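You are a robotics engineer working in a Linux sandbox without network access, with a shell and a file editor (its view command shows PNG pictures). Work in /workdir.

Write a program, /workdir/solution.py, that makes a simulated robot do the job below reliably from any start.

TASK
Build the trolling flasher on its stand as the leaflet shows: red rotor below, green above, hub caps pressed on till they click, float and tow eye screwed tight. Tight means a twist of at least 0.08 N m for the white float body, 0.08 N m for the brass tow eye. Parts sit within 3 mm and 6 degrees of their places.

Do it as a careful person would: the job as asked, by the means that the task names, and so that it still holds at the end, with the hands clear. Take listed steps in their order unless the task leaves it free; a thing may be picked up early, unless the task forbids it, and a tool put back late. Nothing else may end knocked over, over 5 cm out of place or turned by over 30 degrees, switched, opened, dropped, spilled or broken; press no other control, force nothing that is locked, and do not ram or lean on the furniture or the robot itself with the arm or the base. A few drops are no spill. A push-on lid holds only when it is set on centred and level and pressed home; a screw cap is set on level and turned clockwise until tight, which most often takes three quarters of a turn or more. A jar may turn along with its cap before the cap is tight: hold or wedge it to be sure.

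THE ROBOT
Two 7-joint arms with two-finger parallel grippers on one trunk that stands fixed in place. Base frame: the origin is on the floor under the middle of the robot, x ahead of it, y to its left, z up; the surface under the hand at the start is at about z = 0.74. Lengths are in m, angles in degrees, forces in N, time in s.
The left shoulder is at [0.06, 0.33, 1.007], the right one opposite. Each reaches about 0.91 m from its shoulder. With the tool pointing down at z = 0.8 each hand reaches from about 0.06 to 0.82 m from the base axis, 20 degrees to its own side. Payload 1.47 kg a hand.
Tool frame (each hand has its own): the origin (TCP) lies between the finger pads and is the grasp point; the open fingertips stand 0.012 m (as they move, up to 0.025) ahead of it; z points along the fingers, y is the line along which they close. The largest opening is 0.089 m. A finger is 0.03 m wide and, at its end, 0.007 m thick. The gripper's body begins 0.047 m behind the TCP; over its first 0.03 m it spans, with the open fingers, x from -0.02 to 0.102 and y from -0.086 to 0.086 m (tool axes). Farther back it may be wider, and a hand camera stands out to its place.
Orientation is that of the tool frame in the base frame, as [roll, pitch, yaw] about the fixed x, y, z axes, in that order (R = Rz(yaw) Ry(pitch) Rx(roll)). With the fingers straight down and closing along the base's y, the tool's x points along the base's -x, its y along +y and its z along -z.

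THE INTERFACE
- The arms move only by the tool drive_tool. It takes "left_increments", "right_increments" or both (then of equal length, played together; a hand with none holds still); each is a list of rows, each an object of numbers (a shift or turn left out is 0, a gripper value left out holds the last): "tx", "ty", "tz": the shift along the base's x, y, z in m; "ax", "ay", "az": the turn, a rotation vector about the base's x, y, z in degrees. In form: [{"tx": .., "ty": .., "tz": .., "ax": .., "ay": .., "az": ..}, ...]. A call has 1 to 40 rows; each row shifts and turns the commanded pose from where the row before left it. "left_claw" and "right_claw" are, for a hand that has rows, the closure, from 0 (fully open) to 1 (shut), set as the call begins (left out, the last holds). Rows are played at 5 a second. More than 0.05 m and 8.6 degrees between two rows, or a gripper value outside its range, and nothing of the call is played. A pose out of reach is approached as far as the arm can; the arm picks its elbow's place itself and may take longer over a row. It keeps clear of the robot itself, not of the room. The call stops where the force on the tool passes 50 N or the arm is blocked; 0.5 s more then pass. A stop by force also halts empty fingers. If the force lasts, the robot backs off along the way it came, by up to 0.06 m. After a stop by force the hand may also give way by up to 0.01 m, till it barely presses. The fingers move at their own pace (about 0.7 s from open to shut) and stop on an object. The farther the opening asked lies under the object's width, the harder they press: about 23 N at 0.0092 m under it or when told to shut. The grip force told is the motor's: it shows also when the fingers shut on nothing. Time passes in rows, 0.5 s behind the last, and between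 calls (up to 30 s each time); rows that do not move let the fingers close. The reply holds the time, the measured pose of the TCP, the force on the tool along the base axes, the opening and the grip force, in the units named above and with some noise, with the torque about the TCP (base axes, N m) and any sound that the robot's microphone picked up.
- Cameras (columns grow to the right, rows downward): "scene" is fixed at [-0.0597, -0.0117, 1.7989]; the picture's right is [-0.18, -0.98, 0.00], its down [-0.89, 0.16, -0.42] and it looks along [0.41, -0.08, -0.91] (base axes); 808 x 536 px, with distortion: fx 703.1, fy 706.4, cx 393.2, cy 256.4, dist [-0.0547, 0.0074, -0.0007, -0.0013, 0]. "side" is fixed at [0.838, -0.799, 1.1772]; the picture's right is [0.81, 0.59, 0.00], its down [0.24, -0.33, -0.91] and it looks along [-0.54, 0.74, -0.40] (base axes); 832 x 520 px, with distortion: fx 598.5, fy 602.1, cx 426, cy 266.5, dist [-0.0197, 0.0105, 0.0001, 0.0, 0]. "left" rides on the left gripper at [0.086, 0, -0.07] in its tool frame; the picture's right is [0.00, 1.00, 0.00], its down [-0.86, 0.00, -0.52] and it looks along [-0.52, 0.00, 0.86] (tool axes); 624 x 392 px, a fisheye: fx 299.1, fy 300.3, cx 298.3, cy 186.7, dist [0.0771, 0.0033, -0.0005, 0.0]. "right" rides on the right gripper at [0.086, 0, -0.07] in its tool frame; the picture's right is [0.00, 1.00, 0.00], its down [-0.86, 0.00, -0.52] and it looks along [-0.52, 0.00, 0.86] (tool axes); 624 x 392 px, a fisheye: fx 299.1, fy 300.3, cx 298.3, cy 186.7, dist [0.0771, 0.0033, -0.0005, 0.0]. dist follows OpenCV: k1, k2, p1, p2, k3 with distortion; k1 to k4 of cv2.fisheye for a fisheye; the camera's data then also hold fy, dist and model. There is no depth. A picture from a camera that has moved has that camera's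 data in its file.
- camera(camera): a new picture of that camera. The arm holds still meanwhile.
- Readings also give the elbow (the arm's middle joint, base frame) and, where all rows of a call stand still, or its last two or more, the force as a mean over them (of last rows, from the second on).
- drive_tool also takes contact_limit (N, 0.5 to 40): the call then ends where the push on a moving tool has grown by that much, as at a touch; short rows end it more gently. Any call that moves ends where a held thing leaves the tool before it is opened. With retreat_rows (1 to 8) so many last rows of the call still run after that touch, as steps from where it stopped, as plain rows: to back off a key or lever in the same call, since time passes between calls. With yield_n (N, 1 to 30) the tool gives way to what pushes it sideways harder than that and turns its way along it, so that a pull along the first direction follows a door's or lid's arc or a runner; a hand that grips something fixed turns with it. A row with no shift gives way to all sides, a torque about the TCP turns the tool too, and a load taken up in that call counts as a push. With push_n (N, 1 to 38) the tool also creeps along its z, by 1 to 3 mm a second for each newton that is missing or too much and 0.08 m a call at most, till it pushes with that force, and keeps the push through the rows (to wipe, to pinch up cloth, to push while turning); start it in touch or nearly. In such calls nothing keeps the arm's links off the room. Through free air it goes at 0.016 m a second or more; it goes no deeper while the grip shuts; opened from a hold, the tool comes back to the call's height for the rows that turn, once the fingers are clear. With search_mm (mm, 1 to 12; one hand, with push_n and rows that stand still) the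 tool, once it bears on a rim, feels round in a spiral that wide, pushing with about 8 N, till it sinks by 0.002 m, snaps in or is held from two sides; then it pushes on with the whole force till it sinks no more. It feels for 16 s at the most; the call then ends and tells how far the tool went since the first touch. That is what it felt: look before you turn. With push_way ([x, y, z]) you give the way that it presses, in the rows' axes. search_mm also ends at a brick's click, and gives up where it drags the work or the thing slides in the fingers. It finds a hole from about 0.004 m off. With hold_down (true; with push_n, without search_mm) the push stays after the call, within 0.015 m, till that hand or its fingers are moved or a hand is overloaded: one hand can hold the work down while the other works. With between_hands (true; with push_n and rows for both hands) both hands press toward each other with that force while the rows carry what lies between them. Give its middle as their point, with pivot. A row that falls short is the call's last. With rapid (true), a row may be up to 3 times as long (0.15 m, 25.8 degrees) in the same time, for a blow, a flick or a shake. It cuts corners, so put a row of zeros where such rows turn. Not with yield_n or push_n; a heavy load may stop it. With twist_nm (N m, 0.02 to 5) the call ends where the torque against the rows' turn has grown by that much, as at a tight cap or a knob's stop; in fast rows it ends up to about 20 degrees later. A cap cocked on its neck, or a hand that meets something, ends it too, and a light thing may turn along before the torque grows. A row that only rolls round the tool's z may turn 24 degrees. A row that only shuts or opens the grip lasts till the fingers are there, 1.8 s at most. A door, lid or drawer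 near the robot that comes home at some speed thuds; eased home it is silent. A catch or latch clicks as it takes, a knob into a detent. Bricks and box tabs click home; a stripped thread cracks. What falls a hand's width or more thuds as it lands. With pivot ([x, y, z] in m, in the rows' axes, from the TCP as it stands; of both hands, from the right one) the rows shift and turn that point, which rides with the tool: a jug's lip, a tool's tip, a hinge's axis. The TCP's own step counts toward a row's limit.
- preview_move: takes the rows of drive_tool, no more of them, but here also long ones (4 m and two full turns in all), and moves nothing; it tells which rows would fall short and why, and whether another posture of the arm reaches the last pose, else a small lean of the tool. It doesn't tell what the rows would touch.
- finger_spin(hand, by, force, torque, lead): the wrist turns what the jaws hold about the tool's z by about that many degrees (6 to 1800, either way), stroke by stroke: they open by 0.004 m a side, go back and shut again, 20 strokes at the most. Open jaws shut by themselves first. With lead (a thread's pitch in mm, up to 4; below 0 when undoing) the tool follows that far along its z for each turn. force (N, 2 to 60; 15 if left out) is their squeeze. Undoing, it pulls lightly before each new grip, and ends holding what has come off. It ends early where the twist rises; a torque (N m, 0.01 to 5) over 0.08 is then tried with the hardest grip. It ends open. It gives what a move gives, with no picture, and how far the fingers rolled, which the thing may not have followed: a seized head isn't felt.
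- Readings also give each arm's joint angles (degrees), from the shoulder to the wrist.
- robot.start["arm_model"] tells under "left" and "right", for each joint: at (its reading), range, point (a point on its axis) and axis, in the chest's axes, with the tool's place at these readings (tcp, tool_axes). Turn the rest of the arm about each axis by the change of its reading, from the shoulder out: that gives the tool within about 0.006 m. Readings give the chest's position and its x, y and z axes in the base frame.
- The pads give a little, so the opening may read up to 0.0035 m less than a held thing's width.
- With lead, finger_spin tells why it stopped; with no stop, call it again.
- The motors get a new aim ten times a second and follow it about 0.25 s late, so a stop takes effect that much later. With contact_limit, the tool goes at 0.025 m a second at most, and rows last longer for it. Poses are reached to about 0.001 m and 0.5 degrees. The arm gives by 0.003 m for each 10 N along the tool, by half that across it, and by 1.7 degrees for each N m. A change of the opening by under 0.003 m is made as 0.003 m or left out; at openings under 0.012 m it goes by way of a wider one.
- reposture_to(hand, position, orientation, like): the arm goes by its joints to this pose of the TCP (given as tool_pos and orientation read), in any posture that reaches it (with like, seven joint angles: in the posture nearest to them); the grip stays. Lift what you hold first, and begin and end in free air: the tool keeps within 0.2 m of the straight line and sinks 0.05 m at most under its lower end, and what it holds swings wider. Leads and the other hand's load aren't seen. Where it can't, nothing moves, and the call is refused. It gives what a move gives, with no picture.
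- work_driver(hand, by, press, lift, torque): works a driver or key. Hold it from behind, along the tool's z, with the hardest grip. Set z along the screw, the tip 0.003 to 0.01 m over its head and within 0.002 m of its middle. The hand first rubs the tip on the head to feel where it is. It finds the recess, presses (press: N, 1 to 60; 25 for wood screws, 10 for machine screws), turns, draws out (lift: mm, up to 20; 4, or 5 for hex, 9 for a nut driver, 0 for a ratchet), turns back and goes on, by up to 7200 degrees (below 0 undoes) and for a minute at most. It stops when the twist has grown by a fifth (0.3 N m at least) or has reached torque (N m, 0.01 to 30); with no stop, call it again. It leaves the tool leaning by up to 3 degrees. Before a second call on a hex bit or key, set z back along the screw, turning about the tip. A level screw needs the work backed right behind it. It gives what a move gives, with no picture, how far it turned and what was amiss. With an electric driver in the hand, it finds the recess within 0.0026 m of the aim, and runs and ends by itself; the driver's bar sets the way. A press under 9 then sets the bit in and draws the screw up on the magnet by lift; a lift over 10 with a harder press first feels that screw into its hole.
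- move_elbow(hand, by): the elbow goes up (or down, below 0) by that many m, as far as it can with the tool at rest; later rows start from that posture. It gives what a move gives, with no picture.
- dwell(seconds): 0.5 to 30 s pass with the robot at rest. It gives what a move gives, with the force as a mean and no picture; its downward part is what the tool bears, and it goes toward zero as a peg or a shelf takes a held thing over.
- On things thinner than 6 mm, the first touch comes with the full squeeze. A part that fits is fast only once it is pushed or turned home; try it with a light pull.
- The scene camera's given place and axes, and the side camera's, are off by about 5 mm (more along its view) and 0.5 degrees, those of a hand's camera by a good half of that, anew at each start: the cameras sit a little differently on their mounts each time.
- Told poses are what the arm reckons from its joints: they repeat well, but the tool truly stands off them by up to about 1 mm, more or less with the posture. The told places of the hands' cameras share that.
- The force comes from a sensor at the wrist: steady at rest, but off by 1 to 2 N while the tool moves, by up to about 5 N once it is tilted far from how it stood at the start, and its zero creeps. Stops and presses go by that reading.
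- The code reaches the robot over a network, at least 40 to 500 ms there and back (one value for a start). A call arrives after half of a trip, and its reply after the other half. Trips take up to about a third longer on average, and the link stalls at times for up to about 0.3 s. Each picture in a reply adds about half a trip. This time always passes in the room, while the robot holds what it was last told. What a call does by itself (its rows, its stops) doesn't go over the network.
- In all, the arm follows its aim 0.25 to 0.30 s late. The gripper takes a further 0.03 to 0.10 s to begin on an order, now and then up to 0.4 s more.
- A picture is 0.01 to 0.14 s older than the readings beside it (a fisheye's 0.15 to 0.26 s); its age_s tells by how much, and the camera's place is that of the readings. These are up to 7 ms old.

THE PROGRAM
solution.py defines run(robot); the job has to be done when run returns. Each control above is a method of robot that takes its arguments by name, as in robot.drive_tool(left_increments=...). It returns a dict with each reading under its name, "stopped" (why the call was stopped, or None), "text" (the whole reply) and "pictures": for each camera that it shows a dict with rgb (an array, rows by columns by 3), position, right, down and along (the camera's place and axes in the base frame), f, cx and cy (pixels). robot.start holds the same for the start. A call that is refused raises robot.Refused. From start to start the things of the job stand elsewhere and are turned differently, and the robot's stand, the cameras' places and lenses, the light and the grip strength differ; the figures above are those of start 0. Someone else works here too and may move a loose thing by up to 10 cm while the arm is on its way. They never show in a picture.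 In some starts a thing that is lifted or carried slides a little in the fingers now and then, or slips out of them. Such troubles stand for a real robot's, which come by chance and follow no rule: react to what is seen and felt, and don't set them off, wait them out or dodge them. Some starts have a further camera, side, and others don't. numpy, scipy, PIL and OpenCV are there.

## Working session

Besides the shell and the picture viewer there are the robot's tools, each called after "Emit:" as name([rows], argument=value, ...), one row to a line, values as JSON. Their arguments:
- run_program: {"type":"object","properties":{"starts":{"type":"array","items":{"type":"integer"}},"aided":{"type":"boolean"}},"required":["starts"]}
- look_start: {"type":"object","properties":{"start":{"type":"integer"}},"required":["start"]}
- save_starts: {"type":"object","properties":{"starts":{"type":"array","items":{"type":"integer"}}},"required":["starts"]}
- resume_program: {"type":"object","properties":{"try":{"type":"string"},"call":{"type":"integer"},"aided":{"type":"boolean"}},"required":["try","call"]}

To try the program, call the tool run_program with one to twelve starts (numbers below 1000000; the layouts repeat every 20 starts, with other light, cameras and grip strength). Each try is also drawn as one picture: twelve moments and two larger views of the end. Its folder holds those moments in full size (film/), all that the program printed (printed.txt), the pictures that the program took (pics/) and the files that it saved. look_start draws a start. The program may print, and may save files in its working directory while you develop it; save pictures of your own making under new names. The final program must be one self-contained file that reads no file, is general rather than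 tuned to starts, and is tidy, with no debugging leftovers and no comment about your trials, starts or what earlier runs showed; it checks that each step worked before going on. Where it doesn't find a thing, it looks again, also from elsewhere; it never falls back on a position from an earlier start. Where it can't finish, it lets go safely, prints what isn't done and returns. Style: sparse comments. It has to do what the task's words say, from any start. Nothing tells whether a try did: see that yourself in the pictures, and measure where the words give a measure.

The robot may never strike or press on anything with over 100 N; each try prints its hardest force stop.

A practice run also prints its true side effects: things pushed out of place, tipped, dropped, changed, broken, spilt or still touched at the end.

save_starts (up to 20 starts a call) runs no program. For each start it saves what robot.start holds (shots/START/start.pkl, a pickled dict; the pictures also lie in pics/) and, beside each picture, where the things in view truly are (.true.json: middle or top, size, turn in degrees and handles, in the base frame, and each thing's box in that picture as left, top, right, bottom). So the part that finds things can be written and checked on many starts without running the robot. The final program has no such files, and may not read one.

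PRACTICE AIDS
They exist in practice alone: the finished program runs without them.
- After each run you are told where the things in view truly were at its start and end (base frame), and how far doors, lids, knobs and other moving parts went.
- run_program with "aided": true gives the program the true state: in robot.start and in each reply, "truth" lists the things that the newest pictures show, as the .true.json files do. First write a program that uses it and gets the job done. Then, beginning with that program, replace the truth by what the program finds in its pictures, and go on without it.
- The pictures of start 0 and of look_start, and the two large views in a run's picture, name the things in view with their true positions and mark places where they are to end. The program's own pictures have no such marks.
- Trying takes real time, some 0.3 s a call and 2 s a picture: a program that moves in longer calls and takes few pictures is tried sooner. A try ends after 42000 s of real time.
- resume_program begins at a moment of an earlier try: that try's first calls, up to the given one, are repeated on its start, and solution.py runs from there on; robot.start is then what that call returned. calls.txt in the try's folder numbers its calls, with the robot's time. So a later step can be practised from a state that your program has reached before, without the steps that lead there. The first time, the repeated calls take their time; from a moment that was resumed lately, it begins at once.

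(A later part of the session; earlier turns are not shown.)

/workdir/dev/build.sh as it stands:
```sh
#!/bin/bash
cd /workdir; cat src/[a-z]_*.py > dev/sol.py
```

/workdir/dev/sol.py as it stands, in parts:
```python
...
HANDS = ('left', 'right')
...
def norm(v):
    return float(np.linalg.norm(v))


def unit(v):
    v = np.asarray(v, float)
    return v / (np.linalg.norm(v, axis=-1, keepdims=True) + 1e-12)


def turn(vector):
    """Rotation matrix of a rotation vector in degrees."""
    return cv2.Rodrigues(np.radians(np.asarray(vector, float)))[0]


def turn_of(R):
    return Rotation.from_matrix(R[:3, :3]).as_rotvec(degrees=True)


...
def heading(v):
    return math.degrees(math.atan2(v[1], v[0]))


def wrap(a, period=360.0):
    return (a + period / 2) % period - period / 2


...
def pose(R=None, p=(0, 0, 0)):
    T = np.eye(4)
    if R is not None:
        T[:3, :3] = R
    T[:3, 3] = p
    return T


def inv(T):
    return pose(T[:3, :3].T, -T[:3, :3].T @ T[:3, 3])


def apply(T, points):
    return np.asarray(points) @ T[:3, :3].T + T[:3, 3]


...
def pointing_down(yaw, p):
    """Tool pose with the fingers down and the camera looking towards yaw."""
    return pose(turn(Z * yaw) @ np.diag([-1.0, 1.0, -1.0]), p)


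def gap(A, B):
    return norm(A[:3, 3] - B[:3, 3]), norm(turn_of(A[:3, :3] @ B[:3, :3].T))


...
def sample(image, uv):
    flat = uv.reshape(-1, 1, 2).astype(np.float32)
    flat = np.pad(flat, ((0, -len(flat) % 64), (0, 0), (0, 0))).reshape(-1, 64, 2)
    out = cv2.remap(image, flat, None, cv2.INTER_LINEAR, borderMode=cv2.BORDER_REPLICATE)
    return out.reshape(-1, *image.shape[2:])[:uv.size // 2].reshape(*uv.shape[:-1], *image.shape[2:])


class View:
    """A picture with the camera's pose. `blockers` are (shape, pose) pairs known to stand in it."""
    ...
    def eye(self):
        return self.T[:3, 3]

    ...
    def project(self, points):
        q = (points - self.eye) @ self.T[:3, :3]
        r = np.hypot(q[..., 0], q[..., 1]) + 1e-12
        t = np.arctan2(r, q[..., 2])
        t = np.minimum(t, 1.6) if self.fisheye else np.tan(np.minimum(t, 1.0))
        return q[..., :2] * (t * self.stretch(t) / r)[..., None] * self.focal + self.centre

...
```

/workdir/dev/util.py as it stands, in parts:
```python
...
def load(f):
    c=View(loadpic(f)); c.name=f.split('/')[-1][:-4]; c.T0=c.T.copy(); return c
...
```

View /workdir/tmp/m4.png

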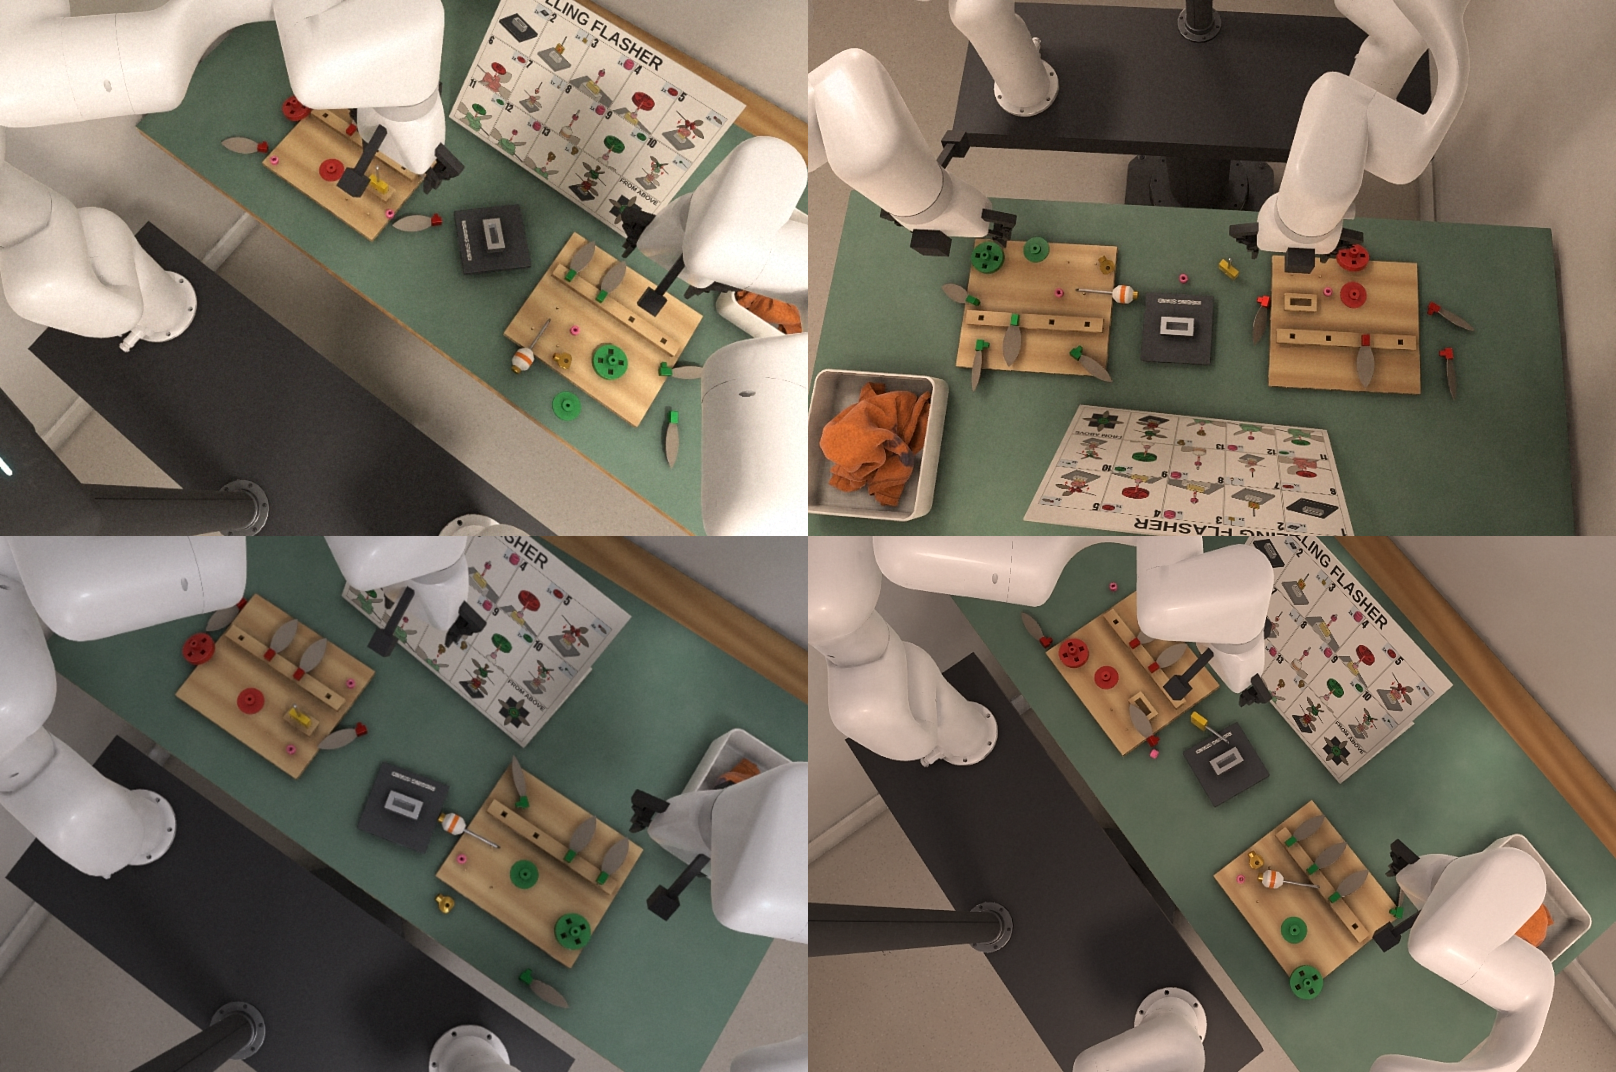

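```bash
cd /workdir; cat > src/h_arm.py <<'EOF'
# -------------------------------------------------------------------- arms

HOME = np.array([0, 0, 0, 110, 0, 70, 0.0])
DOWN = np.diag([-1.0, 1.0, -1.0])


def lean_and_yaw(R):
    """Splits tool orientations into a lean from straight down (rotation vector) and a yaw."""
    z = R[..., 2]
    axis = np.cross(-Z, z)
    lean = unit(axis + 1e-9 * X) * np.degrees(np.arctan2(np.linalg.norm(axis, axis=-1), -z[..., 2]))[..., None]
    upright = Rotation.from_rotvec(-lean, degrees=True).as_matrix() @ R @ DOWN
    return lean, np.degrees(np.arctan2(upright[..., 1, 0], upright[..., 0, 0]))


class Chain:
    """Kinematics of one arm, for many postures at once."""

    def __init__(self, model, chest):
        self.at, self.range = np.array(model['at']), np.array(model['range'])
        self.axes = unit(np.array(model['axis'])) @ chest[:3, :3].T
        self.points = apply(chest, np.array(model['point']))
        self.tool = chest @ pose(Rotation.from_matrix(np.array(model['tool_axes']).T).as_matrix(), model['tcp'])
        self.skew = np.array([np.cross(np.eye(3), a) for a in self.axes])
        self.shoulder = self.points[0]
        T, _, axes = self.forward(HOME[None])
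        self.home_azimuth = heading(T[0, :3, 3] - self.shoulder)
        self.home_yaw = lean_and_yaw(T[0, :3, :3])[1]
        self.sense = np.sign(axes[0, [0, 6], 2])

    def forward(self, q):
        a = np.radians(q - self.at)[..., None, None]
        turns = np.eye(3) + np.sin(a) * self.skew + (1 - np.cos(a)) * (self.skew @ self.skew)
        R, p = np.broadcast_to(np.eye(3), (len(q), 3, 3)), np.zeros((len(q), 3))
        points, axes = np.empty((len(q), 7, 3)), np.empty((len(q), 7, 3))
        for i in range(7):
            points[:, i], axes[:, i] = R @ self.points[i] + p, R @ self.axes[i]
            R = R @ turns[:, i]
            p = points[:, i] - R @ self.points[i]
        T = np.zeros((len(q), 4, 4))
        T[:, :3, :3], T[:, :3, 3], T[:, 3, 3] = R @ self.tool[:3, :3], R @ self.tool[:3, 3] + p, 1
        return T, points, axes

    def azimuth(self, T):
        wrist = T[..., :3, 3] - 0.22 * T[..., :3, 2] - self.shoulder
        return np.degrees(np.arctan2(wrist[..., 1], wrist[..., 0]))

    def roll(self, T):
        """Yaw of the tool from the middle of the wrist's range."""
        return wrap(lean_and_yaw(T[..., :3, :3])[1] - self.home_yaw - self.azimuth(T) + self.home_azimuth)

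    def solve(self, goals, steps=16):
        """Elbow-up postures for the tool poses, and a cost for each (infinite where out of reach)."""
        q = np.tile(HOME, (len(goals), 1))
        q[:, 0] = self.sense[0] * wrap(self.azimuth(goals) - self.home_azimuth)
        q[:, 6] = self.sense[1] * self.roll(goals)
        for _ in range(steps):
            T, points, axes = self.forward(q)
            miss = np.c_[goals[:, :3, 3] - T[:, :3, 3],
                         0.2 * Rotation.from_matrix(goals[:, :3, :3] @ T[:, :3, :3].transpose(0, 2, 1)).as_rotvec()]
            J = np.concatenate([np.cross(axes, T[:, None, :3, 3] - points), 0.2 * axes], 2)
            pull = np.array([0, 0, 2e-5, 0, 3e-6, 0, 0])
            H = J @ J.transpose(0, 2, 1) + np.diag(pull + 1e-4)
            step = np.linalg.solve(H, J @ miss[..., None] - (10 * pull * np.radians(q))[..., None])[..., 0]
            step *= np.minimum(1, 0.5 / (np.abs(step).max(1, keepdims=True) + 1e-9))
            q = np.clip(q + np.degrees(step), self.range[:, 0], self.range[:, 1])
        room = np.minimum(q - self.range[:, 0], self.range[:, 1] - q)
        cost = (np.maximum(0, 1 - room / 45) ** 2).sum(1) * 2 + np.maximum(0, 1 - q[:, 5] / 35) ** 2 * 2
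        cost += (q[:, 4] / 110) ** 2
        bad = (np.linalg.norm(miss, axis=1) > 0.004) | (room.min(1) < 12) | (q[:, 5] < 8)
        return q, np.where(bad, np.inf, cost)

    def sweep(self, A, B, count):
        """Poses from A to B along a straight line, turning the way that the wrist can."""
        s = np.arange(1, count + 1)[:, None] / count
        (lean_a, yaw_a), (lean_b, yaw_b) = lean_and_yaw(A[:3, :3]), lean_and_yaw(B[:3, :3])
        about = self.roll(B) - self.roll(A) + self.azimuth(B) - self.azimuth(A)
        yaw = yaw_a + s * (about + wrap(yaw_b - yaw_a - about))
        T = np.tile(np.eye(4), (count, 1, 1))
        T[:, :3, :3] = (Rotation.from_rotvec(lean_a + s * (lean_b - lean_a), degrees=True)
                        * Rotation.from_rotvec(yaw * Z, degrees=True)).as_matrix() @ DOWN
        T[:, :3, 3] = A[:3, 3] + s * (B[:3, 3] - A[:3, 3])
        return T


EOF
dev/build.sh; cat > tmp/k1.py <<'EOF'
import sys; sys.path.insert(0,'dev')
from util import *
for s in (0,14):
  d=pickle.load(open(f'shots/{s}/start.pkl','rb'))
  for h in HANDS:
    c=Chain(d['arm_model'][h],pose(np.array(d['chest axes']).T,d['chest position']))
    T,P,A=c.forward(np.array([HOME,d[h+'_joint angles']])); print(h,c.home_azimuth,c.home_yaw,c.sense,T[0,:3,3],T[1,:3,3]); 
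    if s==0: print(P[0])
    G=np.array([pointing_down(y,[x,yy,z])@pose(turn(Y*t)) for y,x,yy,z,t in [(180,.37,.3,.94,15),(180,.37,-.3,.94,15),(90,.45,0,.76,0),(90,.45,0,.76,45),(0,.45,0,.76,30),(180,.45,0,.76,45),(270,.45,0,.76,45),(180,.22,.33,.76,0),(180,.57,.09,.97,0)]])
    t=time.time(); q,cost=c.solve(G); print(np.c_[q,cost].round(1),time.time()-t)
t=time.time(); q,cost=c.solve(np.tile(G,(50,1,1))); print(time.time()-t)
EOF
python tmp/k1.py
```

```text
left 0.005656589500034095 -179.99451207869248 [-1.  1.] [0.54 0.33 1.01] [ 0.46 -0.02  1.07]
[[0.06 0.33 1.01]
 [0.06 0.33 1.01]
 [0.06 0.33 1.3 ]
 [0.11 0.33 1.3 ]
 [0.46 0.33 1.26]
 [0.46 0.33 1.26]
 [0.54 0.33 1.16]]
[[   6.2  -43.3    0.3  162.2   -2.    46.3    7.6    0.7]
 [  69.    46.9   -1.6   55.3  -13.4   72.5   71.4    0. ]
 [  40.3   26.5    0.   119.1    0.    34.3  -49.8    0. ]
 [  27.1   25.6    3.   128.1   89.3   36.7 -140.8    0.8]
 [  32.1   43.3    1.5   89.6   15.6   73.4 -154.5    0.6]
 [  49.5   24.1   -1.8  130.3 -102.6   32.   143.4    1.1]
 [  53.9   53.    -2.4   76.9  -24.    88.2  151.     0.5]
 [   0.   -58.4    0.   181.    -0.    44.7    0.     inf]
 [  25.2   18.     0.    93.3    0.    68.6   25.2    0. ]] 0.0065746307373046875
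right -0.0040921319324669836 -179.9944526836757 [ 1. -1.] [ 0.54 -0.33  1.01] [ 0.39 -0.5   1.06]
[[ 0.06 -0.33  1.01]
 [ 0.06 -0.33  1.01]
 [ 0.06 -0.33  1.3 ]
 [ 0.11 -0.33  1.3 ]
 [ 0.46 -0.33  1.26]
 [ 0.46 -0.33  1.26]
 [ 0.54 -0.33  1.16]]
[[  69.    46.8   -1.6   55.5  -13.4   72.4   71.4    0. ]
 [   6.1  -43.3    0.3  162.2   -2.    46.2    7.6    0.7]
 [  40.2   26.5    0.   119.2    0.    34.3  130.2    0. ]
 [  53.9   53.    -2.4   77.   -24.    88.1  151.     0.5]
 [  32.1   43.3    1.5   89.6   15.6   73.3 -154.5    0.6]
 [  49.5   24.1   -1.8  130.3 -102.7   31.9  143.4    1.1]
 [  27.1   25.6    3.   128.    89.2   36.7 -140.9    0.8]
 [  76.4   56.3    0.    66.4    0.    57.4   76.4    0. ]
 [  39.5   41.8    0.    56.6    0.    81.6   39.5    0. ]] 0.0038874149322509766
left 0.02893898019387153 -179.97483447965098 [-1.  1.] [0.54 0.33 1.01] [0.44 0.15 1.01]
[[   6.2  -43.3    0.3  162.2   -2.    46.3    7.6    0.7]
 [  69.    46.9   -1.6   55.3  -13.4   72.5   71.4    0. ]
 [  40.3   26.5   -0.   119.1   -0.    34.4  -49.7    0. ]
 [  27.1   25.6    3.   128.    89.2   36.7 -140.8    0.8]
 [  32.1   43.3    1.5   89.6   15.6   73.4 -154.5    0.6]
 [  49.5   24.1   -1.8  130.3 -102.6   32.   143.4    1.1]
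 [  53.9   53.    -2.4   76.9  -24.    88.2  151.     0.5]
 [   0.1  -58.4   -0.   181.     0.    44.7    0.1    inf]
 [  25.2   18.    -0.    93.3   -0.    68.6   25.2    0. ]] 0.004136323928833008
right 0.01903870783093418 -179.98681586444673 [ 1. -1.] [ 0.54 -0.33  1.01] [ 0.52 -0.34  1.01]
[[  69.    46.8   -1.5   55.5  -13.4   72.4   71.4    0. ]
 [   6.1  -43.4    0.3  162.2   -2.    46.3    7.6    0.7]
 [  40.2   26.5    0.   119.2    0.    34.3  130.2    0. ]
 [  53.9   52.9   -2.4   77.   -24.    88.1  151.     0.5]
 [  32.1   43.2    1.5   89.7   15.6   73.3 -154.6    0.6]
 [  49.5   24.    -1.8  130.4 -102.7   32.   143.4    1.1]
 [  27.1   25.5    3.   128.1   89.3   36.7 -140.9    0.8]
 [  76.4   56.2    0.    66.4    0.    57.4   76.4    0. ]
 [  39.5   41.8    0.    56.7    0.    81.5   39.5    0. ]] 0.0040280818939208984
0.03926706314086914
```

```bash
cd /workdir; mkdir -p old; cp src/c_parts.py old/; cat > dev/logwrap.py <<'EOF'


# ---- development only
import pickle as _pickle, time as _time, traceback as _tb


class _Logged:
    def __init__(self, robot):
        self.robot, self.Refused, self.start = robot, robot.Refused, robot.start
        self.file = open('log.pkl', 'wb')
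        self.n = 0
        self.keep('start', {}, robot.start)

    def keep(self, name, args, reply):
        if isinstance(reply, dict):
            reply = dict(reply)
            if 'pictures' in reply:
                reply['pictures'] = {k: {a: b for a, b in v.items() if a != 'rgb'} for k, v in reply['pictures'].items()}
        _pickle.dump((name, args, reply, _time.process_time()), self.file)
        self.file.flush()

    def __getattr__(self, name):
        def call(**args):
            try:
                reply = getattr(self.robot, name)(**args)
            except self.robot.Refused as e:
                self.keep(name, args, str(e))
                self.n += 1
                raise
            self.keep(name, args, reply)
            self.n += 1
            if isinstance(reply, dict) and 'time' in reply:
                _state['time'] = reply['time']
            _state['n'] = self.n
            return reply
        return call


_state = {'n': 0, 'time': 0}
_run = run


def note(*what):
    with open('notes.txt', 'a') as f, np.printoptions(precision=2, suppress=True, linewidth=200):
        print(f"[{_state['n']} t{_state['time']:.0f} c{_time.process_time():.0f}]", *[round(w, 3) if isinstance(w, float) else w for w in what], file=f)


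def run(robot):
    try:
        _run(_Logged(robot))
    except Exception:
        note(_tb.format_exc())
        print(_tb.format_exc()[-700:])
    print('cpu', round(_time.process_time()), 'calls', _state['n'])
EOF
cat > dev/e4.py <<'EOF'
def run(robot):
    st = robot.start
    chest = pose(np.array(st['chest axes']).T, st['chest position'])
    ch = {h: Chain(st['arm_model'][h], chest) for h in HANDS}
    cur = {}
    def read(r):
        for h in HANDS: cur[h] = pose(Rotation.from_euler('xyz', r[h + '_orientation'], degrees=True).as_matrix(), r[h + '_tool_pos'])
        note(r['stopped'], r['left_joint angles'], r['right_joint angles'])
    read(st)
    def go(**goals):
        n = max(max(math.ceil(gap(T, cur[h])[0] / 0.07), math.ceil(gap(T, cur[h])[1] / 20)) for h, T in goals.items())
        kw = {}
        for h, T in goals.items():
            P = [cur[h]] + list(ch[h].sweep(cur[h], T, n))
            kw[h + '_increments'] = [dict(zip(('tx', 'ty', 'tz', 'ax', 'ay', 'az'), map(float, np.r_[B[:3, 3] - A[:3, 3], turn_of(B @ inv(A))]))) for A, B in zip(P, P[1:])] + [{}]
        read(robot.drive_tool(rapid=True, **kw))
    def tilt(p): return pointing_down(180, p) @ pose(turn(Y * 15))
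    cap = [t['centre'] for t in st['truth'] if t['name'] == 'red hub cap']
    stand = [t['centre'] for t in st['truth'] if t['name'] == 'rigging stand']
    for h, y in (('left', 0.36), ('right', -0.40)):
        T = tilt([0.42, y, 0.97]); q = ch[h].solve(T[None])[0][0]
        read(robot.reposture_to(hand=h, position=T[:3, 3].tolist(), orientation=Rotation.from_matrix(T[:3, :3]).as_euler('xyz', degrees=True).tolist(), like=q.tolist()))
        note(h, 'asked', q)
    r = robot.camera(camera='scene'); v = View(r['pictures']['scene'])
    xs, ys = np.meshgrid(np.arange(0.1, 0.9, 0.004), np.arange(-0.7, 0.8, 0.004), indexing='ij')
    im = sample(v.rgb, v.project(np.stack([xs, ys, np.full_like(xs, 0.752)], -1)))
    hsv = cv2.cvtColor(im, cv2.COLOR_RGB2HSV)
    wood = cv2.morphologyEx(cv2.morphologyEx(((hsv[..., 0] > 10) & (hsv[..., 0] < 22) & (hsv[..., 1] > 75) & (hsv[..., 1] < 175) & (hsv[..., 2] > 90)).astype(np.uint8), cv2.MORPH_CLOSE, np.ones((7, 7))), cv2.MORPH_OPEN, np.ones((25, 25)))
    wood = wood.astype(bool) & (xs < 0.7)
    mid = np.array([xs[wood].mean(), (ys[wood].max() + ys[wood].min()) / 2, 0])
    if not (0.35 < mid[0] < 0.58 and -0.15 < mid[1] < 0.18): note('odd', mid); mid = np.array([0.47, 0.05, 0])
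    note('mid', mid, cap, stand)
    for dx, dy in ((0.03, 0.39), (-0.06, 0.39), (-0.06, 0.24), (0.03, 0.24), (0.03, 0.09), (-0.06, 0.09)):
        go(left=tilt(mid + [dx, dy, 0.94]), right=tilt(mid + [dx, dy - 0.48, 0.94]))
        robot.camera(camera='left'); robot.camera(camera='right')
EOF
cat dev/sol.py dev/e4.py dev/logwrap.py > solution.py; python -c "import ast;ast.parse(open('solution.py').read())"
```

```text
(no output)
```

Emit:
run_program(starts=[0,1,2,3,4,5,6,7,8,9], aided=true)

```text
start 0: the program ran to its end; ended at 26 s after 21 calls; force stops 0; side effects: none; picture: runs/005_start0/film.png
truly, at the start (base frame, m): rigging stand middle [0.43, -0.062, 0.756], turned -123.0 degrees; yellow keel weight middle [0.36, 0.11, 0.797], turned -90.0 degrees; pink spacer bead middle [0.465, 0.258, 0.758], turned 100.0 degrees; pink spacer bead middle [0.315, 0.073, 0.758], turned -104.0 degrees; pink spacer bead middle [0.267, -0.313, 0.746], turned -74.0 degrees; red rotor hub middle [0.266, 0.24, 0.762], turned 7.0 degrees; red leaf vane middle [0.435, 0.364, 0.751], turned 10.0 degrees; red leaf vane middle [0.457, 0.221, 0.766], turned 0.0 degrees; red leaf vane middle [0.457, 0.159, 0.766], turned 0.0 degrees; red leaf vane middle [0.457, 0.097, 0.766], turned 0.0 degrees; green rotor hub middle [0.25, -0.373, 0.752], turned 136.0 degrees; green leaf vane middle [0.461, -0.251, 0.766], turned 0.0 degrees; green leaf vane middle [0.421, -0.487, 0.751], turned -180.0 degrees; green leaf vane middle [0.32, -0.426, 0.762], turned -116.0 degrees; green leaf vane middle [0.534, -0.437, 0.752], turned 0.0 degrees; red hub cap middle [0.34, 0.204, 0.757], turned -90.0 degrees
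truly, at the end (base frame, m): rigging stand middle [0.43, -0.062, 0.756], turned -123.0 degrees; yellow keel weight middle [0.36, 0.11, 0.797], turned -90.0 degrees; pink spacer bead middle [0.465, 0.258, 0.758], turned 100.0 degrees; pink spacer bead middle [0.315, 0.073, 0.758], turned -104.0 degrees; pink spacer bead middle [0.267, -0.313, 0.746], turned -74.0 degrees; red rotor hub middle [0.266, 0.24, 0.762], turned 7.0 degrees; red leaf vane middle [0.435, 0.364, 0.751], turned 10.0 degrees; red leaf vane middle [0.457, 0.221, 0.766], turned 0.0 degrees; red leaf vane middle [0.457, 0.159, 0.766], turned 0.0 degrees; red leaf vane middle [0.457, 0.097, 0.766], turned 0.0 degrees; green rotor hub middle [0.25, -0.373, 0.752], turned 136.0 degrees; green leaf vane middle [0.461, -0.251, 0.766], turned 0.0 degrees; green leaf vane middle [0.421, -0.487, 0.751], turned -180.0 degrees; green leaf vane middle [0.32, -0.426, 0.762], turned -116.0 degrees; green leaf vane middle [0.534, -0.437, 0.752], turned 0.0 degrees; red hub cap middle [0.34, 0.204, 0.757], turned -90.0 degrees
cpu 1 calls 21

start 1: the program ran to its end; ended at 19 s after 21 calls; force stops 0; side effects: none; picture: runs/005_start1/film.png
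truly, at the start (base frame, m): rigging stand middle [0.407, 0.09, 0.756], turned 78.0 degrees; yellow keel weight middle [0.331, 0.247, 0.783], turned -171.0 degrees; pink spacer bead middle [0.282, 0.552, 0.746], turned 120.0 degrees; pink spacer bead middle [0.325, 0.205, 0.746], turned 16.0 degrees; pink spacer bead middle [0.294, -0.033, 0.758], turned -170.0 degrees; red rotor hub middle [0.34, 0.478, 0.764], turned -90.0 degrees; red leaf vane middle [0.484, 0.547, 0.752], turned 54.0 degrees; red leaf vane middle [0.456, 0.421, 0.766], turned 0.0 degrees; red leaf vane middle [0.359, 0.56, 0.75], turned 145.0 degrees; red leaf vane middle [0.403, 0.246, 0.752], turned -83.0 degrees; green rotor hub middle [0.359, -0.276, 0.764], turned -40.0 degrees; green leaf vane middle [0.457, -0.057, 0.766], turned 0.0 degrees; green leaf vane middle [0.243, -0.31, 0.75], turned -89.0 degrees; green leaf vane middle [0.384, -0.159, 0.762], turned -45.0 degrees; green leaf vane middle [0.457, -0.243, 0.766], turned 0.0 degrees; red hub cap middle [0.34, 0.404, 0.757], turned -90.0 degrees
truly, at the end (base frame, m): rigging stand middle [0.407, 0.09, 0.756], turned 78.0 degrees; yellow keel weight middle [0.331, 0.247, 0.783], turned -171.0 degrees; pink spacer bead middle [0.282, 0.552, 0.746], turned 120.0 degrees; pink spacer bead middle [0.325, 0.205, 0.746], turned 16.0 degrees; pink spacer bead middle [0.294, -0.033, 0.758], turned -170.0 degrees; red rotor hub middle [0.34, 0.478, 0.764], turned -90.0 degrees; red leaf vane middle [0.484, 0.547, 0.752], turned 54.0 degrees; red leaf vane middle [0.456, 0.421, 0.766], turned 0.0 degrees; red leaf vane middle [0.359, 0.56, 0.75], turned 145.0 degrees; red leaf vane middle [0.403, 0.246, 0.752], turned -83.0 degrees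; green rotor hub middle [0.359, -0.276, 0.764], turned -40.0 degrees; green leaf vane middle [0.457, -0.057, 0.766], turned 0.0 degrees; green leaf vane middle [0.243, -0.31, 0.75], turned -89.0 degrees; green leaf vane middle [0.384, -0.159, 0.762], turned -45.0 degrees; green leaf vane middle [0.457, -0.243, 0.766], turned 0.0 degrees; red hub cap middle [0.34, 0.404, 0.757], turned -90.0 degrees
cpu 1 calls 21

start 2: the program ran to its end; ended at 22 s after 21 calls; force stops 0; side effects: none; picture: runs/005_start2/film.png
truly, at the start (base frame, m): rigging stand middle [0.574, 0.037, 0.756], turned 75.0 degrees; yellow keel weight middle [0.522, 0.16, 0.783], turned 129.0 degrees; pink spacer bead middle [0.393, 0.284, 0.746], turned 179.0 degrees; pink spacer bead middle [0.458, 0.093, 0.746], turned -159.0 degrees; pink spacer bead middle [0.476, -0.104, 0.758], turned -7.0 degrees; red rotor hub middle [0.49, 0.485, 0.76], turned 110.0 degrees; red leaf vane middle [0.606, 0.433, 0.766], turned 0.0 degrees; red leaf vane middle [0.606, 0.371, 0.766], turned 0.0 degrees; red leaf vane middle [0.606, 0.309, 0.766], turned 0.0 degrees; red leaf vane middle [0.522, 0.258, 0.77], turned 89.0 degrees; green rotor hub middle [0.468, -0.219, 0.764], turned -5.0 degrees; green leaf vane middle [0.607, -0.107, 0.766], turned 0.0 degrees; green leaf vane middle [0.556, -0.247, 0.772], turned 4.0 degrees; green leaf vane middle [0.674, -0.263, 0.752], turned 24.0 degrees; green leaf vane middle [0.522, -0.306, 0.764], turned -8.0 degrees; red hub cap middle [0.49, 0.354, 0.757], turned -90.0 degrees
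truly, at the end (base frame, m): rigging stand middle [0.574, 0.037, 0.756], turned 75.0 degrees; yellow keel weight middle [0.522, 0.16, 0.783], turned 129.0 degrees; pink spacer bead middle [0.393, 0.284, 0.746], turned 179.0 degrees; pink spacer bead middle [0.458, 0.093, 0.746], turned -159.0 degrees; pink spacer bead middle [0.476, -0.104, 0.758], turned -7.0 degrees; red rotor hub middle [0.49, 0.485, 0.76], turned 110.0 degrees; red leaf vane middle [0.606, 0.433, 0.766], turned 0.0 degrees; red leaf vane middle [0.606, 0.371, 0.766], turned 0.0 degrees; red leaf vane middle [0.606, 0.309, 0.766], turned 0.0 degrees; red leaf vane middle [0.522, 0.258, 0.77], turned 89.0 degrees; green rotor hub middle [0.468, -0.219, 0.764], turned -5.0 degrees; green leaf vane middle [0.607, -0.107, 0.766], turned 0.0 degrees; green leaf vane middle [0.556, -0.247, 0.772], turned 4.0 degrees; green leaf vane middle [0.674, -0.263, 0.752], turned 24.0 degrees; green leaf vane middle [0.522, -0.306, 0.764], turned -8.0 degrees; red hub cap middle [0.49, 0.354, 0.757], turned -90.0 degrees
cpu 1 calls 21

start 3: the program ran to its end; ended at 19 s after 21 calls; force stops 0; side effects: none; picture: runs/005_start3/film.png
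truly, at the start (base frame, m): rigging stand middle [0.337, 0.042, 0.756], turned 111.0 degrees; yellow keel weight middle [0.35, 0.211, 0.795], turned -19.0 degrees; pink spacer bead middle [0.388, 0.303, 0.758], turned -107.0 degrees; pink spacer bead middle [0.421, 0.189, 0.746], turned -146.0 degrees; pink spacer bead middle [0.285, -0.103, 0.758], turned -169.0 degrees; red rotor hub middle [0.361, 0.445, 0.764], turned -178.0 degrees; red leaf vane middle [0.282, 0.511, 0.75], turned 147.0 degrees; red leaf vane middle [0.456, 0.371, 0.766], turned 0.0 degrees; red leaf vane middle [0.456, 0.309, 0.766], turned 0.0 degrees; red leaf vane middle [0.456, 0.247, 0.766], turned 0.0 degrees; green rotor hub middle [0.34, -0.288, 0.764], turned -90.0 degrees; green leaf vane middle [0.457, -0.107, 0.766], turned 0.0 degrees; green leaf vane middle [0.501, -0.189, 0.761], turned 54.0 degrees; green leaf vane middle [0.224, -0.215, 0.75], turned -105.0 degrees; green leaf vane middle [0.438, -0.334, 0.752], turned -105.0 degrees; red hub cap middle [0.34, 0.354, 0.757], turned -90.0 degrees
truly, at the end (base frame, m): rigging stand middle [0.337, 0.042, 0.756], turned 111.0 degrees; yellow keel weight middle [0.35, 0.211, 0.795], turned -19.0 degrees; pink spacer bead middle [0.388, 0.303, 0.758], turned -107.0 degrees; pink spacer bead middle [0.421, 0.189, 0.746], turned -146.0 degrees; pink spacer bead middle [0.285, -0.103, 0.758], turned -169.0 degrees; red rotor hub middle [0.361, 0.445, 0.764], turned -178.0 degrees; red leaf vane middle [0.282, 0.511, 0.75], turned 147.0 degrees; red leaf vane middle [0.456, 0.371, 0.766], turned 0.0 degrees; red leaf vane middle [0.456, 0.309, 0.766], turned 0.0 degrees; red leaf vane middle [0.456, 0.247, 0.766], turned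 0.0 degrees; green rotor hub middle [0.34, -0.288, 0.764], turned -90.0 degrees; green leaf vane middle [0.457, -0.107, 0.766], turned 0.0 degrees; green leaf vane middle [0.501, -0.189, 0.761], turned 54.0 degrees; green leaf vane middle [0.224, -0.215, 0.75], turned -105.0 degrees; green leaf vane middle [0.438, -0.334, 0.752], turned -105.0 degrees; red hub cap middle [0.34, 0.354, 0.757], turned -90.0 degrees
cpu 1 calls 21

start 4: the program ran to its end; ended at 22 s after 21 calls; force stops 0; side effects: none; picture: runs/005_start4/film.png
truly, at the start (base frame, m): rigging stand middle [0.506, -0.059, 0.756], turned -137.0 degrees; yellow keel weight middle [0.46, 0.16, 0.797], turned -90.0 degrees; pink spacer bead middle [0.39, 0.35, 0.758], turned -27.0 degrees; pink spacer bead middle [0.432, 0.113, 0.758], turned -72.0 degrees; pink spacer bead middle [0.448, -0.264, 0.758], turned 2.0 degrees; red rotor hub middle [0.506, 0.395, 0.758], turned 107.0 degrees; red leaf vane middle [0.538, 0.14, 0.764], turned -121.0 degrees; red leaf vane middle [0.556, 0.271, 0.766], turned 0.0 degrees; red leaf vane middle [0.385, 0.423, 0.75], turned 121.0 degrees; red leaf vane middle [0.452, 0.068, 0.75], turned 135.0 degrees; green rotor hub middle [0.437, -0.339, 0.764], turned -150.0 degrees; green leaf vane middle [0.557, -0.207, 0.766], turned 0.0 degrees; green leaf vane middle [0.557, -0.269, 0.766], turned 0.0 degrees; green leaf vane middle [0.393, -0.486, 0.746], turned -149.0 degrees; green leaf vane middle [0.502, -0.448, 0.758], turned -55.0 degrees; red hub cap middle [0.44, 0.254, 0.757], turned -90.0 degrees
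truly, at the end (base frame, m): rigging stand middle [0.506, -0.059, 0.756], turned -137.0 degrees; yellow keel weight middle [0.46, 0.16, 0.797], turned -90.0 degrees; pink spacer bead middle [0.39, 0.35, 0.758], turned -27.0 degrees; pink spacer bead middle [0.432, 0.113, 0.758], turned -72.0 degrees; pink spacer bead middle [0.448, -0.264, 0.758], turned 2.0 degrees; red rotor hub middle [0.506, 0.395, 0.758], turned 107.0 degrees; red leaf vane middle [0.538, 0.14, 0.764], turned -121.0 degrees; red leaf vane middle [0.556, 0.271, 0.766], turned 0.0 degrees; red leaf vane middle [0.385, 0.423, 0.75], turned 121.0 degrees; red leaf vane middle [0.452, 0.068, 0.75], turned 135.0 degrees; green rotor hub middle [0.437, -0.339, 0.764], turned -150.0 degrees; green leaf vane middle [0.557, -0.207, 0.766], turned 0.0 degrees; green leaf vane middle [0.557, -0.269, 0.766], turned 0.0 degrees; green leaf vane middle [0.393, -0.486, 0.746], turned -149.0 degrees; green leaf vane middle [0.502, -0.448, 0.758], turned -55.0 degrees; red hub cap middle [0.44, 0.254, 0.757], turned -90.0 degrees
cpu 1 calls 21

start 5: the program ran to its end; ended at 22 s after 21 calls; force stops 0; side effects: none; picture: runs/005_start5/film.png
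truly, at the start (base frame, m): rigging stand middle [0.516, -0.001, 0.756], turned -90.0 degrees; yellow keel weight middle [0.408, 0.082, 0.783], turned 53.0 degrees; pink spacer bead middle [0.438, 0.258, 0.758], turned 115.0 degrees; pink spacer bead middle [0.426, 0.003, 0.746], turned -166.0 degrees; pink spacer bead middle [0.467, -0.213, 0.758], turned -125.0 degrees; red rotor hub middle [0.37, 0.302, 0.763], turned -90.0 degrees; red leaf vane middle [0.569, 0.471, 0.75], turned 3.0 degrees; red leaf vane middle [0.556, 0.321, 0.766], turned 0.0 degrees; red leaf vane middle [0.473, 0.478, 0.75], turned 61.0 degrees; red leaf vane middle [0.494, 0.139, 0.75], turned -13.0 degrees; green rotor hub middle [0.411, -0.349, 0.764], turned 85.0 degrees; green leaf vane middle [0.588, -0.14, 0.762], turned 58.0 degrees; green leaf vane middle [0.48, -0.391, 0.752], turned -110.0 degrees; green leaf vane middle [0.557, -0.281, 0.766], turned 0.0 degrees; green leaf vane middle [0.602, -0.335, 0.762], turned 2.0 degrees; red hub cap middle [0.44, 0.304, 0.757], turned -90.0 degrees
truly, at the end (base frame, m): rigging stand middle [0.516, -0.001, 0.756], turned -90.0 degrees; yellow keel weight middle [0.408, 0.082, 0.783], turned 53.0 degrees; pink spacer bead middle [0.438, 0.258, 0.758], turned 115.0 degrees; pink spacer bead middle [0.426, 0.003, 0.746], turned -166.0 degrees; pink spacer bead middle [0.467, -0.213, 0.758], turned -125.0 degrees; red rotor hub middle [0.37, 0.302, 0.763], turned -90.0 degrees; red leaf vane middle [0.569, 0.471, 0.75], turned 3.0 degrees; red leaf vane middle [0.556, 0.321, 0.766], turned 0.0 degrees; red leaf vane middle [0.473, 0.478, 0.75], turned 61.0 degrees; red leaf vane middle [0.494, 0.139, 0.75], turned -13.0 degrees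; green rotor hub middle [0.411, -0.349, 0.764], turned 85.0 degrees; green leaf vane middle [0.588, -0.14, 0.762], turned 58.0 degrees; green leaf vane middle [0.48, -0.391, 0.752], turned -110.0 degrees; green leaf vane middle [0.557, -0.281, 0.766], turned 0.0 degrees; green leaf vane middle [0.602, -0.335, 0.762], turned 2.0 degrees; red hub cap middle [0.44, 0.304, 0.757], turned -90.0 degrees
cpu 1 calls 21

start 6: the program ran to its end; ended at 20 s after 21 calls; force stops 0; side effects: none; picture: runs/005_start6/film.png
truly, at the start (base frame, m): rigging stand middle [0.338, -0.014, 0.756], turned 104.0 degrees; yellow keel weight middle [0.36, 0.21, 0.797], turned -90.0 degrees; pink spacer bead middle [0.461, 0.18, 0.758], turned 131.0 degrees; pink spacer bead middle [0.31, 0.195, 0.758], turned -90.0 degrees; pink spacer bead middle [0.32, -0.14, 0.758], turned 92.0 degrees; red rotor hub middle [0.364, 0.438, 0.76], turned 172.0 degrees; red leaf vane middle [0.442, 0.441, 0.75], turned 167.0 degrees; red leaf vane middle [0.456, 0.321, 0.766], turned 0.0 degrees; red leaf vane middle [0.456, 0.259, 0.766], turned 0.0 degrees; red leaf vane middle [0.378, 0.142, 0.75], turned 147.0 degrees; green rotor hub middle [0.325, -0.35, 0.764], turned 57.0 degrees; green leaf vane middle [0.478, -0.146, 0.762], turned 47.0 degrees; green leaf vane middle [0.226, -0.364, 0.75], turned -89.0 degrees; green leaf vane middle [0.457, -0.281, 0.766], turned 0.0 degrees; green leaf vane middle [0.457, -0.343, 0.766], turned 0.0 degrees; red hub cap middle [0.34, 0.304, 0.757], turned -90.0 degrees
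truly, at the end (base frame, m): rigging stand middle [0.338, -0.014, 0.756], turned 104.0 degrees; yellow keel weight middle [0.36, 0.21, 0.797], turned -90.0 degrees; pink spacer bead middle [0.461, 0.18, 0.758], turned 131.0 degrees; pink spacer bead middle [0.31, 0.195, 0.758], turned -90.0 degrees; pink spacer bead middle [0.32, -0.14, 0.758], turned 92.0 degrees; red rotor hub middle [0.364, 0.438, 0.76], turned 172.0 degrees; red leaf vane middle [0.442, 0.441, 0.75], turned 167.0 degrees; red leaf vane middle [0.456, 0.321, 0.766], turned 0.0 degrees; red leaf vane middle [0.456, 0.259, 0.766], turned 0.0 degrees; red leaf vane middle [0.378, 0.142, 0.75], turned 147.0 degrees; green rotor hub middle [0.325, -0.35, 0.764], turned 57.0 degrees; green leaf vane middle [0.478, -0.146, 0.762], turned 47.0 degrees; green leaf vane middle [0.226, -0.364, 0.75], turned -89.0 degrees; green leaf vane middle [0.457, -0.281, 0.766], turned 0.0 degrees; green leaf vane middle [0.457, -0.343, 0.766], turned 0.0 degrees; red hub cap middle [0.34, 0.304, 0.757], turned -90.0 degrees
cpu 1 calls 21

start 7: the program ran to its end; ended at 28 s after 21 calls; force stops 0; side effects: none; picture: runs/005_start7/film.png
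truly, at the start (base frame, m): rigging stand middle [0.42, -0.02, 0.756], turned 173.0 degrees; yellow keel weight middle [0.436, 0.049, 0.758], turned -74.0 degrees; pink spacer bead middle [0.463, 0.407, 0.746], turned 119.0 degrees; pink spacer bead middle [0.325, 0.078, 0.747], turned 21.0 degrees; pink spacer bead middle [0.31, -0.205, 0.758], turned -90.0 degrees; red rotor hub middle [0.318, 0.331, 0.764], turned -14.0 degrees; red leaf vane middle [0.289, 0.425, 0.75], turned 92.0 degrees; red leaf vane middle [0.456, 0.271, 0.766], turned 0.0 degrees; red leaf vane middle [0.457, 0.209, 0.766], turned 0.0 degrees; red leaf vane middle [0.342, 0.133, 0.759], turned 85.0 degrees; green rotor hub middle [0.292, -0.415, 0.764], turned 170.0 degrees; green leaf vane middle [0.457, -0.207, 0.766], turned 0.0 degrees; green leaf vane middle [0.457, -0.269, 0.766], turned 0.0 degrees; green leaf vane middle [0.457, -0.331, 0.766], turned 0.0 degrees; green leaf vane middle [0.524, -0.398, 0.758], turned 38.0 degrees; red hub cap middle [0.34, 0.254, 0.757], turned -90.0 degrees
truly, at the end (base frame, m): rigging stand middle [0.42, -0.02, 0.756], turned 173.0 degrees; yellow keel weight middle [0.436, 0.049, 0.758], turned -74.0 degrees; pink spacer bead middle [0.463, 0.407, 0.746], turned 119.0 degrees; pink spacer bead middle [0.325, 0.078, 0.747], turned 21.0 degrees; pink spacer bead middle [0.31, -0.205, 0.758], turned -90.0 degrees; red rotor hub middle [0.318, 0.331, 0.764], turned -14.0 degrees; red leaf vane middle [0.289, 0.425, 0.75], turned 92.0 degrees; red leaf vane middle [0.456, 0.271, 0.766], turned 0.0 degrees; red leaf vane middle [0.457, 0.209, 0.766], turned 0.0 degrees; red leaf vane middle [0.342, 0.133, 0.759], turned 85.0 degrees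; green rotor hub middle [0.292, -0.415, 0.764], turned 170.0 degrees; green leaf vane middle [0.457, -0.207, 0.766], turned 0.0 degrees; green leaf vane middle [0.457, -0.269, 0.766], turned 0.0 degrees; green leaf vane middle [0.457, -0.331, 0.766], turned 0.0 degrees; green leaf vane middle [0.524, -0.398, 0.758], turned 38.0 degrees; red hub cap middle [0.34, 0.254, 0.757], turned -90.0 degrees
cpu 1 calls 21

start 8: the program ran to its end; ended at 20 s after 21 calls; force stops 0; side effects: none; picture: runs/005_start8/film.png
truly, at the start (base frame, m): rigging stand middle [0.447, 0.083, 0.756], turned 87.0 degrees; yellow keel weight middle [0.46, 0.31, 0.797], turned -90.0 degrees; pink spacer bead middle [0.496, 0.36, 0.758], turned -113.0 degrees; pink spacer bead middle [0.412, 0.186, 0.746], turned 147.0 degrees; pink spacer bead middle [0.344, -0.058, 0.746], turned 134.0 degrees; red rotor hub middle [0.39, 0.547, 0.758], turned 53.0 degrees; red leaf vane middle [0.355, 0.411, 0.752], turned -140.0 degrees; red leaf vane middle [0.556, 0.421, 0.766], turned 0.0 degrees; red leaf vane middle [0.54, 0.304, 0.771], turned 161.0 degrees; red leaf vane middle [0.558, 0.204, 0.75], turned -38.0 degrees; green rotor hub middle [0.359, -0.29, 0.759], turned 145.0 degrees; green leaf vane middle [0.54, -0.043, 0.762], turned 121.0 degrees; green leaf vane middle [0.521, -0.282, 0.761], turned -138.0 degrees; green leaf vane middle [0.557, -0.181, 0.766], turned 0.0 degrees; green leaf vane middle [0.346, -0.192, 0.75], turned 88.0 degrees; red hub cap middle [0.44, 0.404, 0.757], turned -90.0 degrees
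truly, at the end (base frame, m): rigging stand middle [0.447, 0.083, 0.756], turned 87.0 degrees; yellow keel weight middle [0.46, 0.31, 0.797], turned -90.0 degrees; pink spacer bead middle [0.496, 0.36, 0.758], turned -113.0 degrees; pink spacer bead middle [0.412, 0.186, 0.746], turned 147.0 degrees; pink spacer bead middle [0.344, -0.058, 0.746], turned 134.0 degrees; red rotor hub middle [0.39, 0.547, 0.758], turned 53.0 degrees; red leaf vane middle [0.355, 0.411, 0.752], turned -140.0 degrees; red leaf vane middle [0.556, 0.421, 0.766], turned 0.0 degrees; red leaf vane middle [0.54, 0.304, 0.771], turned 161.0 degrees; red leaf vane middle [0.558, 0.204, 0.75], turned -38.0 degrees; green rotor hub middle [0.359, -0.29, 0.759], turned 145.0 degrees; green leaf vane middle [0.54, -0.043, 0.762], turned 121.0 degrees; green leaf vane middle [0.521, -0.282, 0.761], turned -138.0 degrees; green leaf vane middle [0.557, -0.181, 0.766], turned 0.0 degrees; green leaf vane middle [0.346, -0.192, 0.75], turned 88.0 degrees; red hub cap middle [0.44, 0.404, 0.757], turned -90.0 degrees
cpu 1 calls 21

start 9: the program ran to its end; ended at 19 s after 21 calls; force stops 0; side effects: none; picture: runs/005_start9/film.png
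truly, at the start (base frame, m): rigging stand middle [0.492, 0.014, 0.756], turned 173.0 degrees; yellow keel weight middle [0.476, 0.148, 0.746], turned -14.0 degrees; pink spacer bead middle [0.578, 0.482, 0.746], turned 91.0 degrees; pink spacer bead middle [0.46, 0.146, 0.746], turned 72.0 degrees; pink spacer bead middle [0.464, -0.129, 0.758], turned -136.0 degrees; red rotor hub middle [0.442, 0.501, 0.752], turned 91.0 degrees; red leaf vane middle [0.427, 0.374, 0.752], turned -113.0 degrees; red leaf vane middle [0.606, 0.371, 0.766], turned 0.0 degrees; red leaf vane middle [0.407, 0.225, 0.752], turned 175.0 degrees; red leaf vane middle [0.606, 0.247, 0.766], turned 0.0 degrees; green rotor hub middle [0.446, -0.323, 0.764], turned 156.0 degrees; green leaf vane middle [0.607, -0.107, 0.766], turned 0.0 degrees; green leaf vane middle [0.607, -0.169, 0.766], turned 0.0 degrees; green leaf vane middle [0.607, -0.231, 0.766], turned 0.0 degrees; green leaf vane middle [0.564, -0.28, 0.765], turned 178.0 degrees; red hub cap middle [0.49, 0.354, 0.757], turned -90.0 degrees
truly, at the end (base frame, m): rigging stand middle [0.492, 0.014, 0.756], turned 173.0 degrees; yellow keel weight middle [0.476, 0.148, 0.746], turned -14.0 degrees; pink spacer bead middle [0.578, 0.482, 0.746], turned 91.0 degrees; pink spacer bead middle [0.46, 0.146, 0.746], turned 72.0 degrees; pink spacer bead middle [0.464, -0.129, 0.758], turned -136.0 degrees; red rotor hub middle [0.442, 0.501, 0.752], turned 91.0 degrees; red leaf vane middle [0.427, 0.374, 0.752], turned -113.0 degrees; red leaf vane middle [0.606, 0.371, 0.766], turned 0.0 degrees; red leaf vane middle [0.407, 0.225, 0.752], turned 175.0 degrees; red leaf vane middle [0.606, 0.247, 0.766], turned 0.0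 degrees; green rotor hub middle [0.446, -0.323, 0.764], turned 156.0 degrees; green leaf vane middle [0.607, -0.107, 0.766], turned 0.0 degrees; green leaf vane middle [0.607, -0.169, 0.766], turned 0.0 degrees; green leaf vane middle [0.607, -0.231, 0.766], turned 0.0 degrees; green leaf vane middle [0.564, -0.28, 0.765], turned 178.0 degrees; red hub cap middle [0.49, 0.354, 0.757], turned -90.0 degrees
cpu 1 calls 21
```

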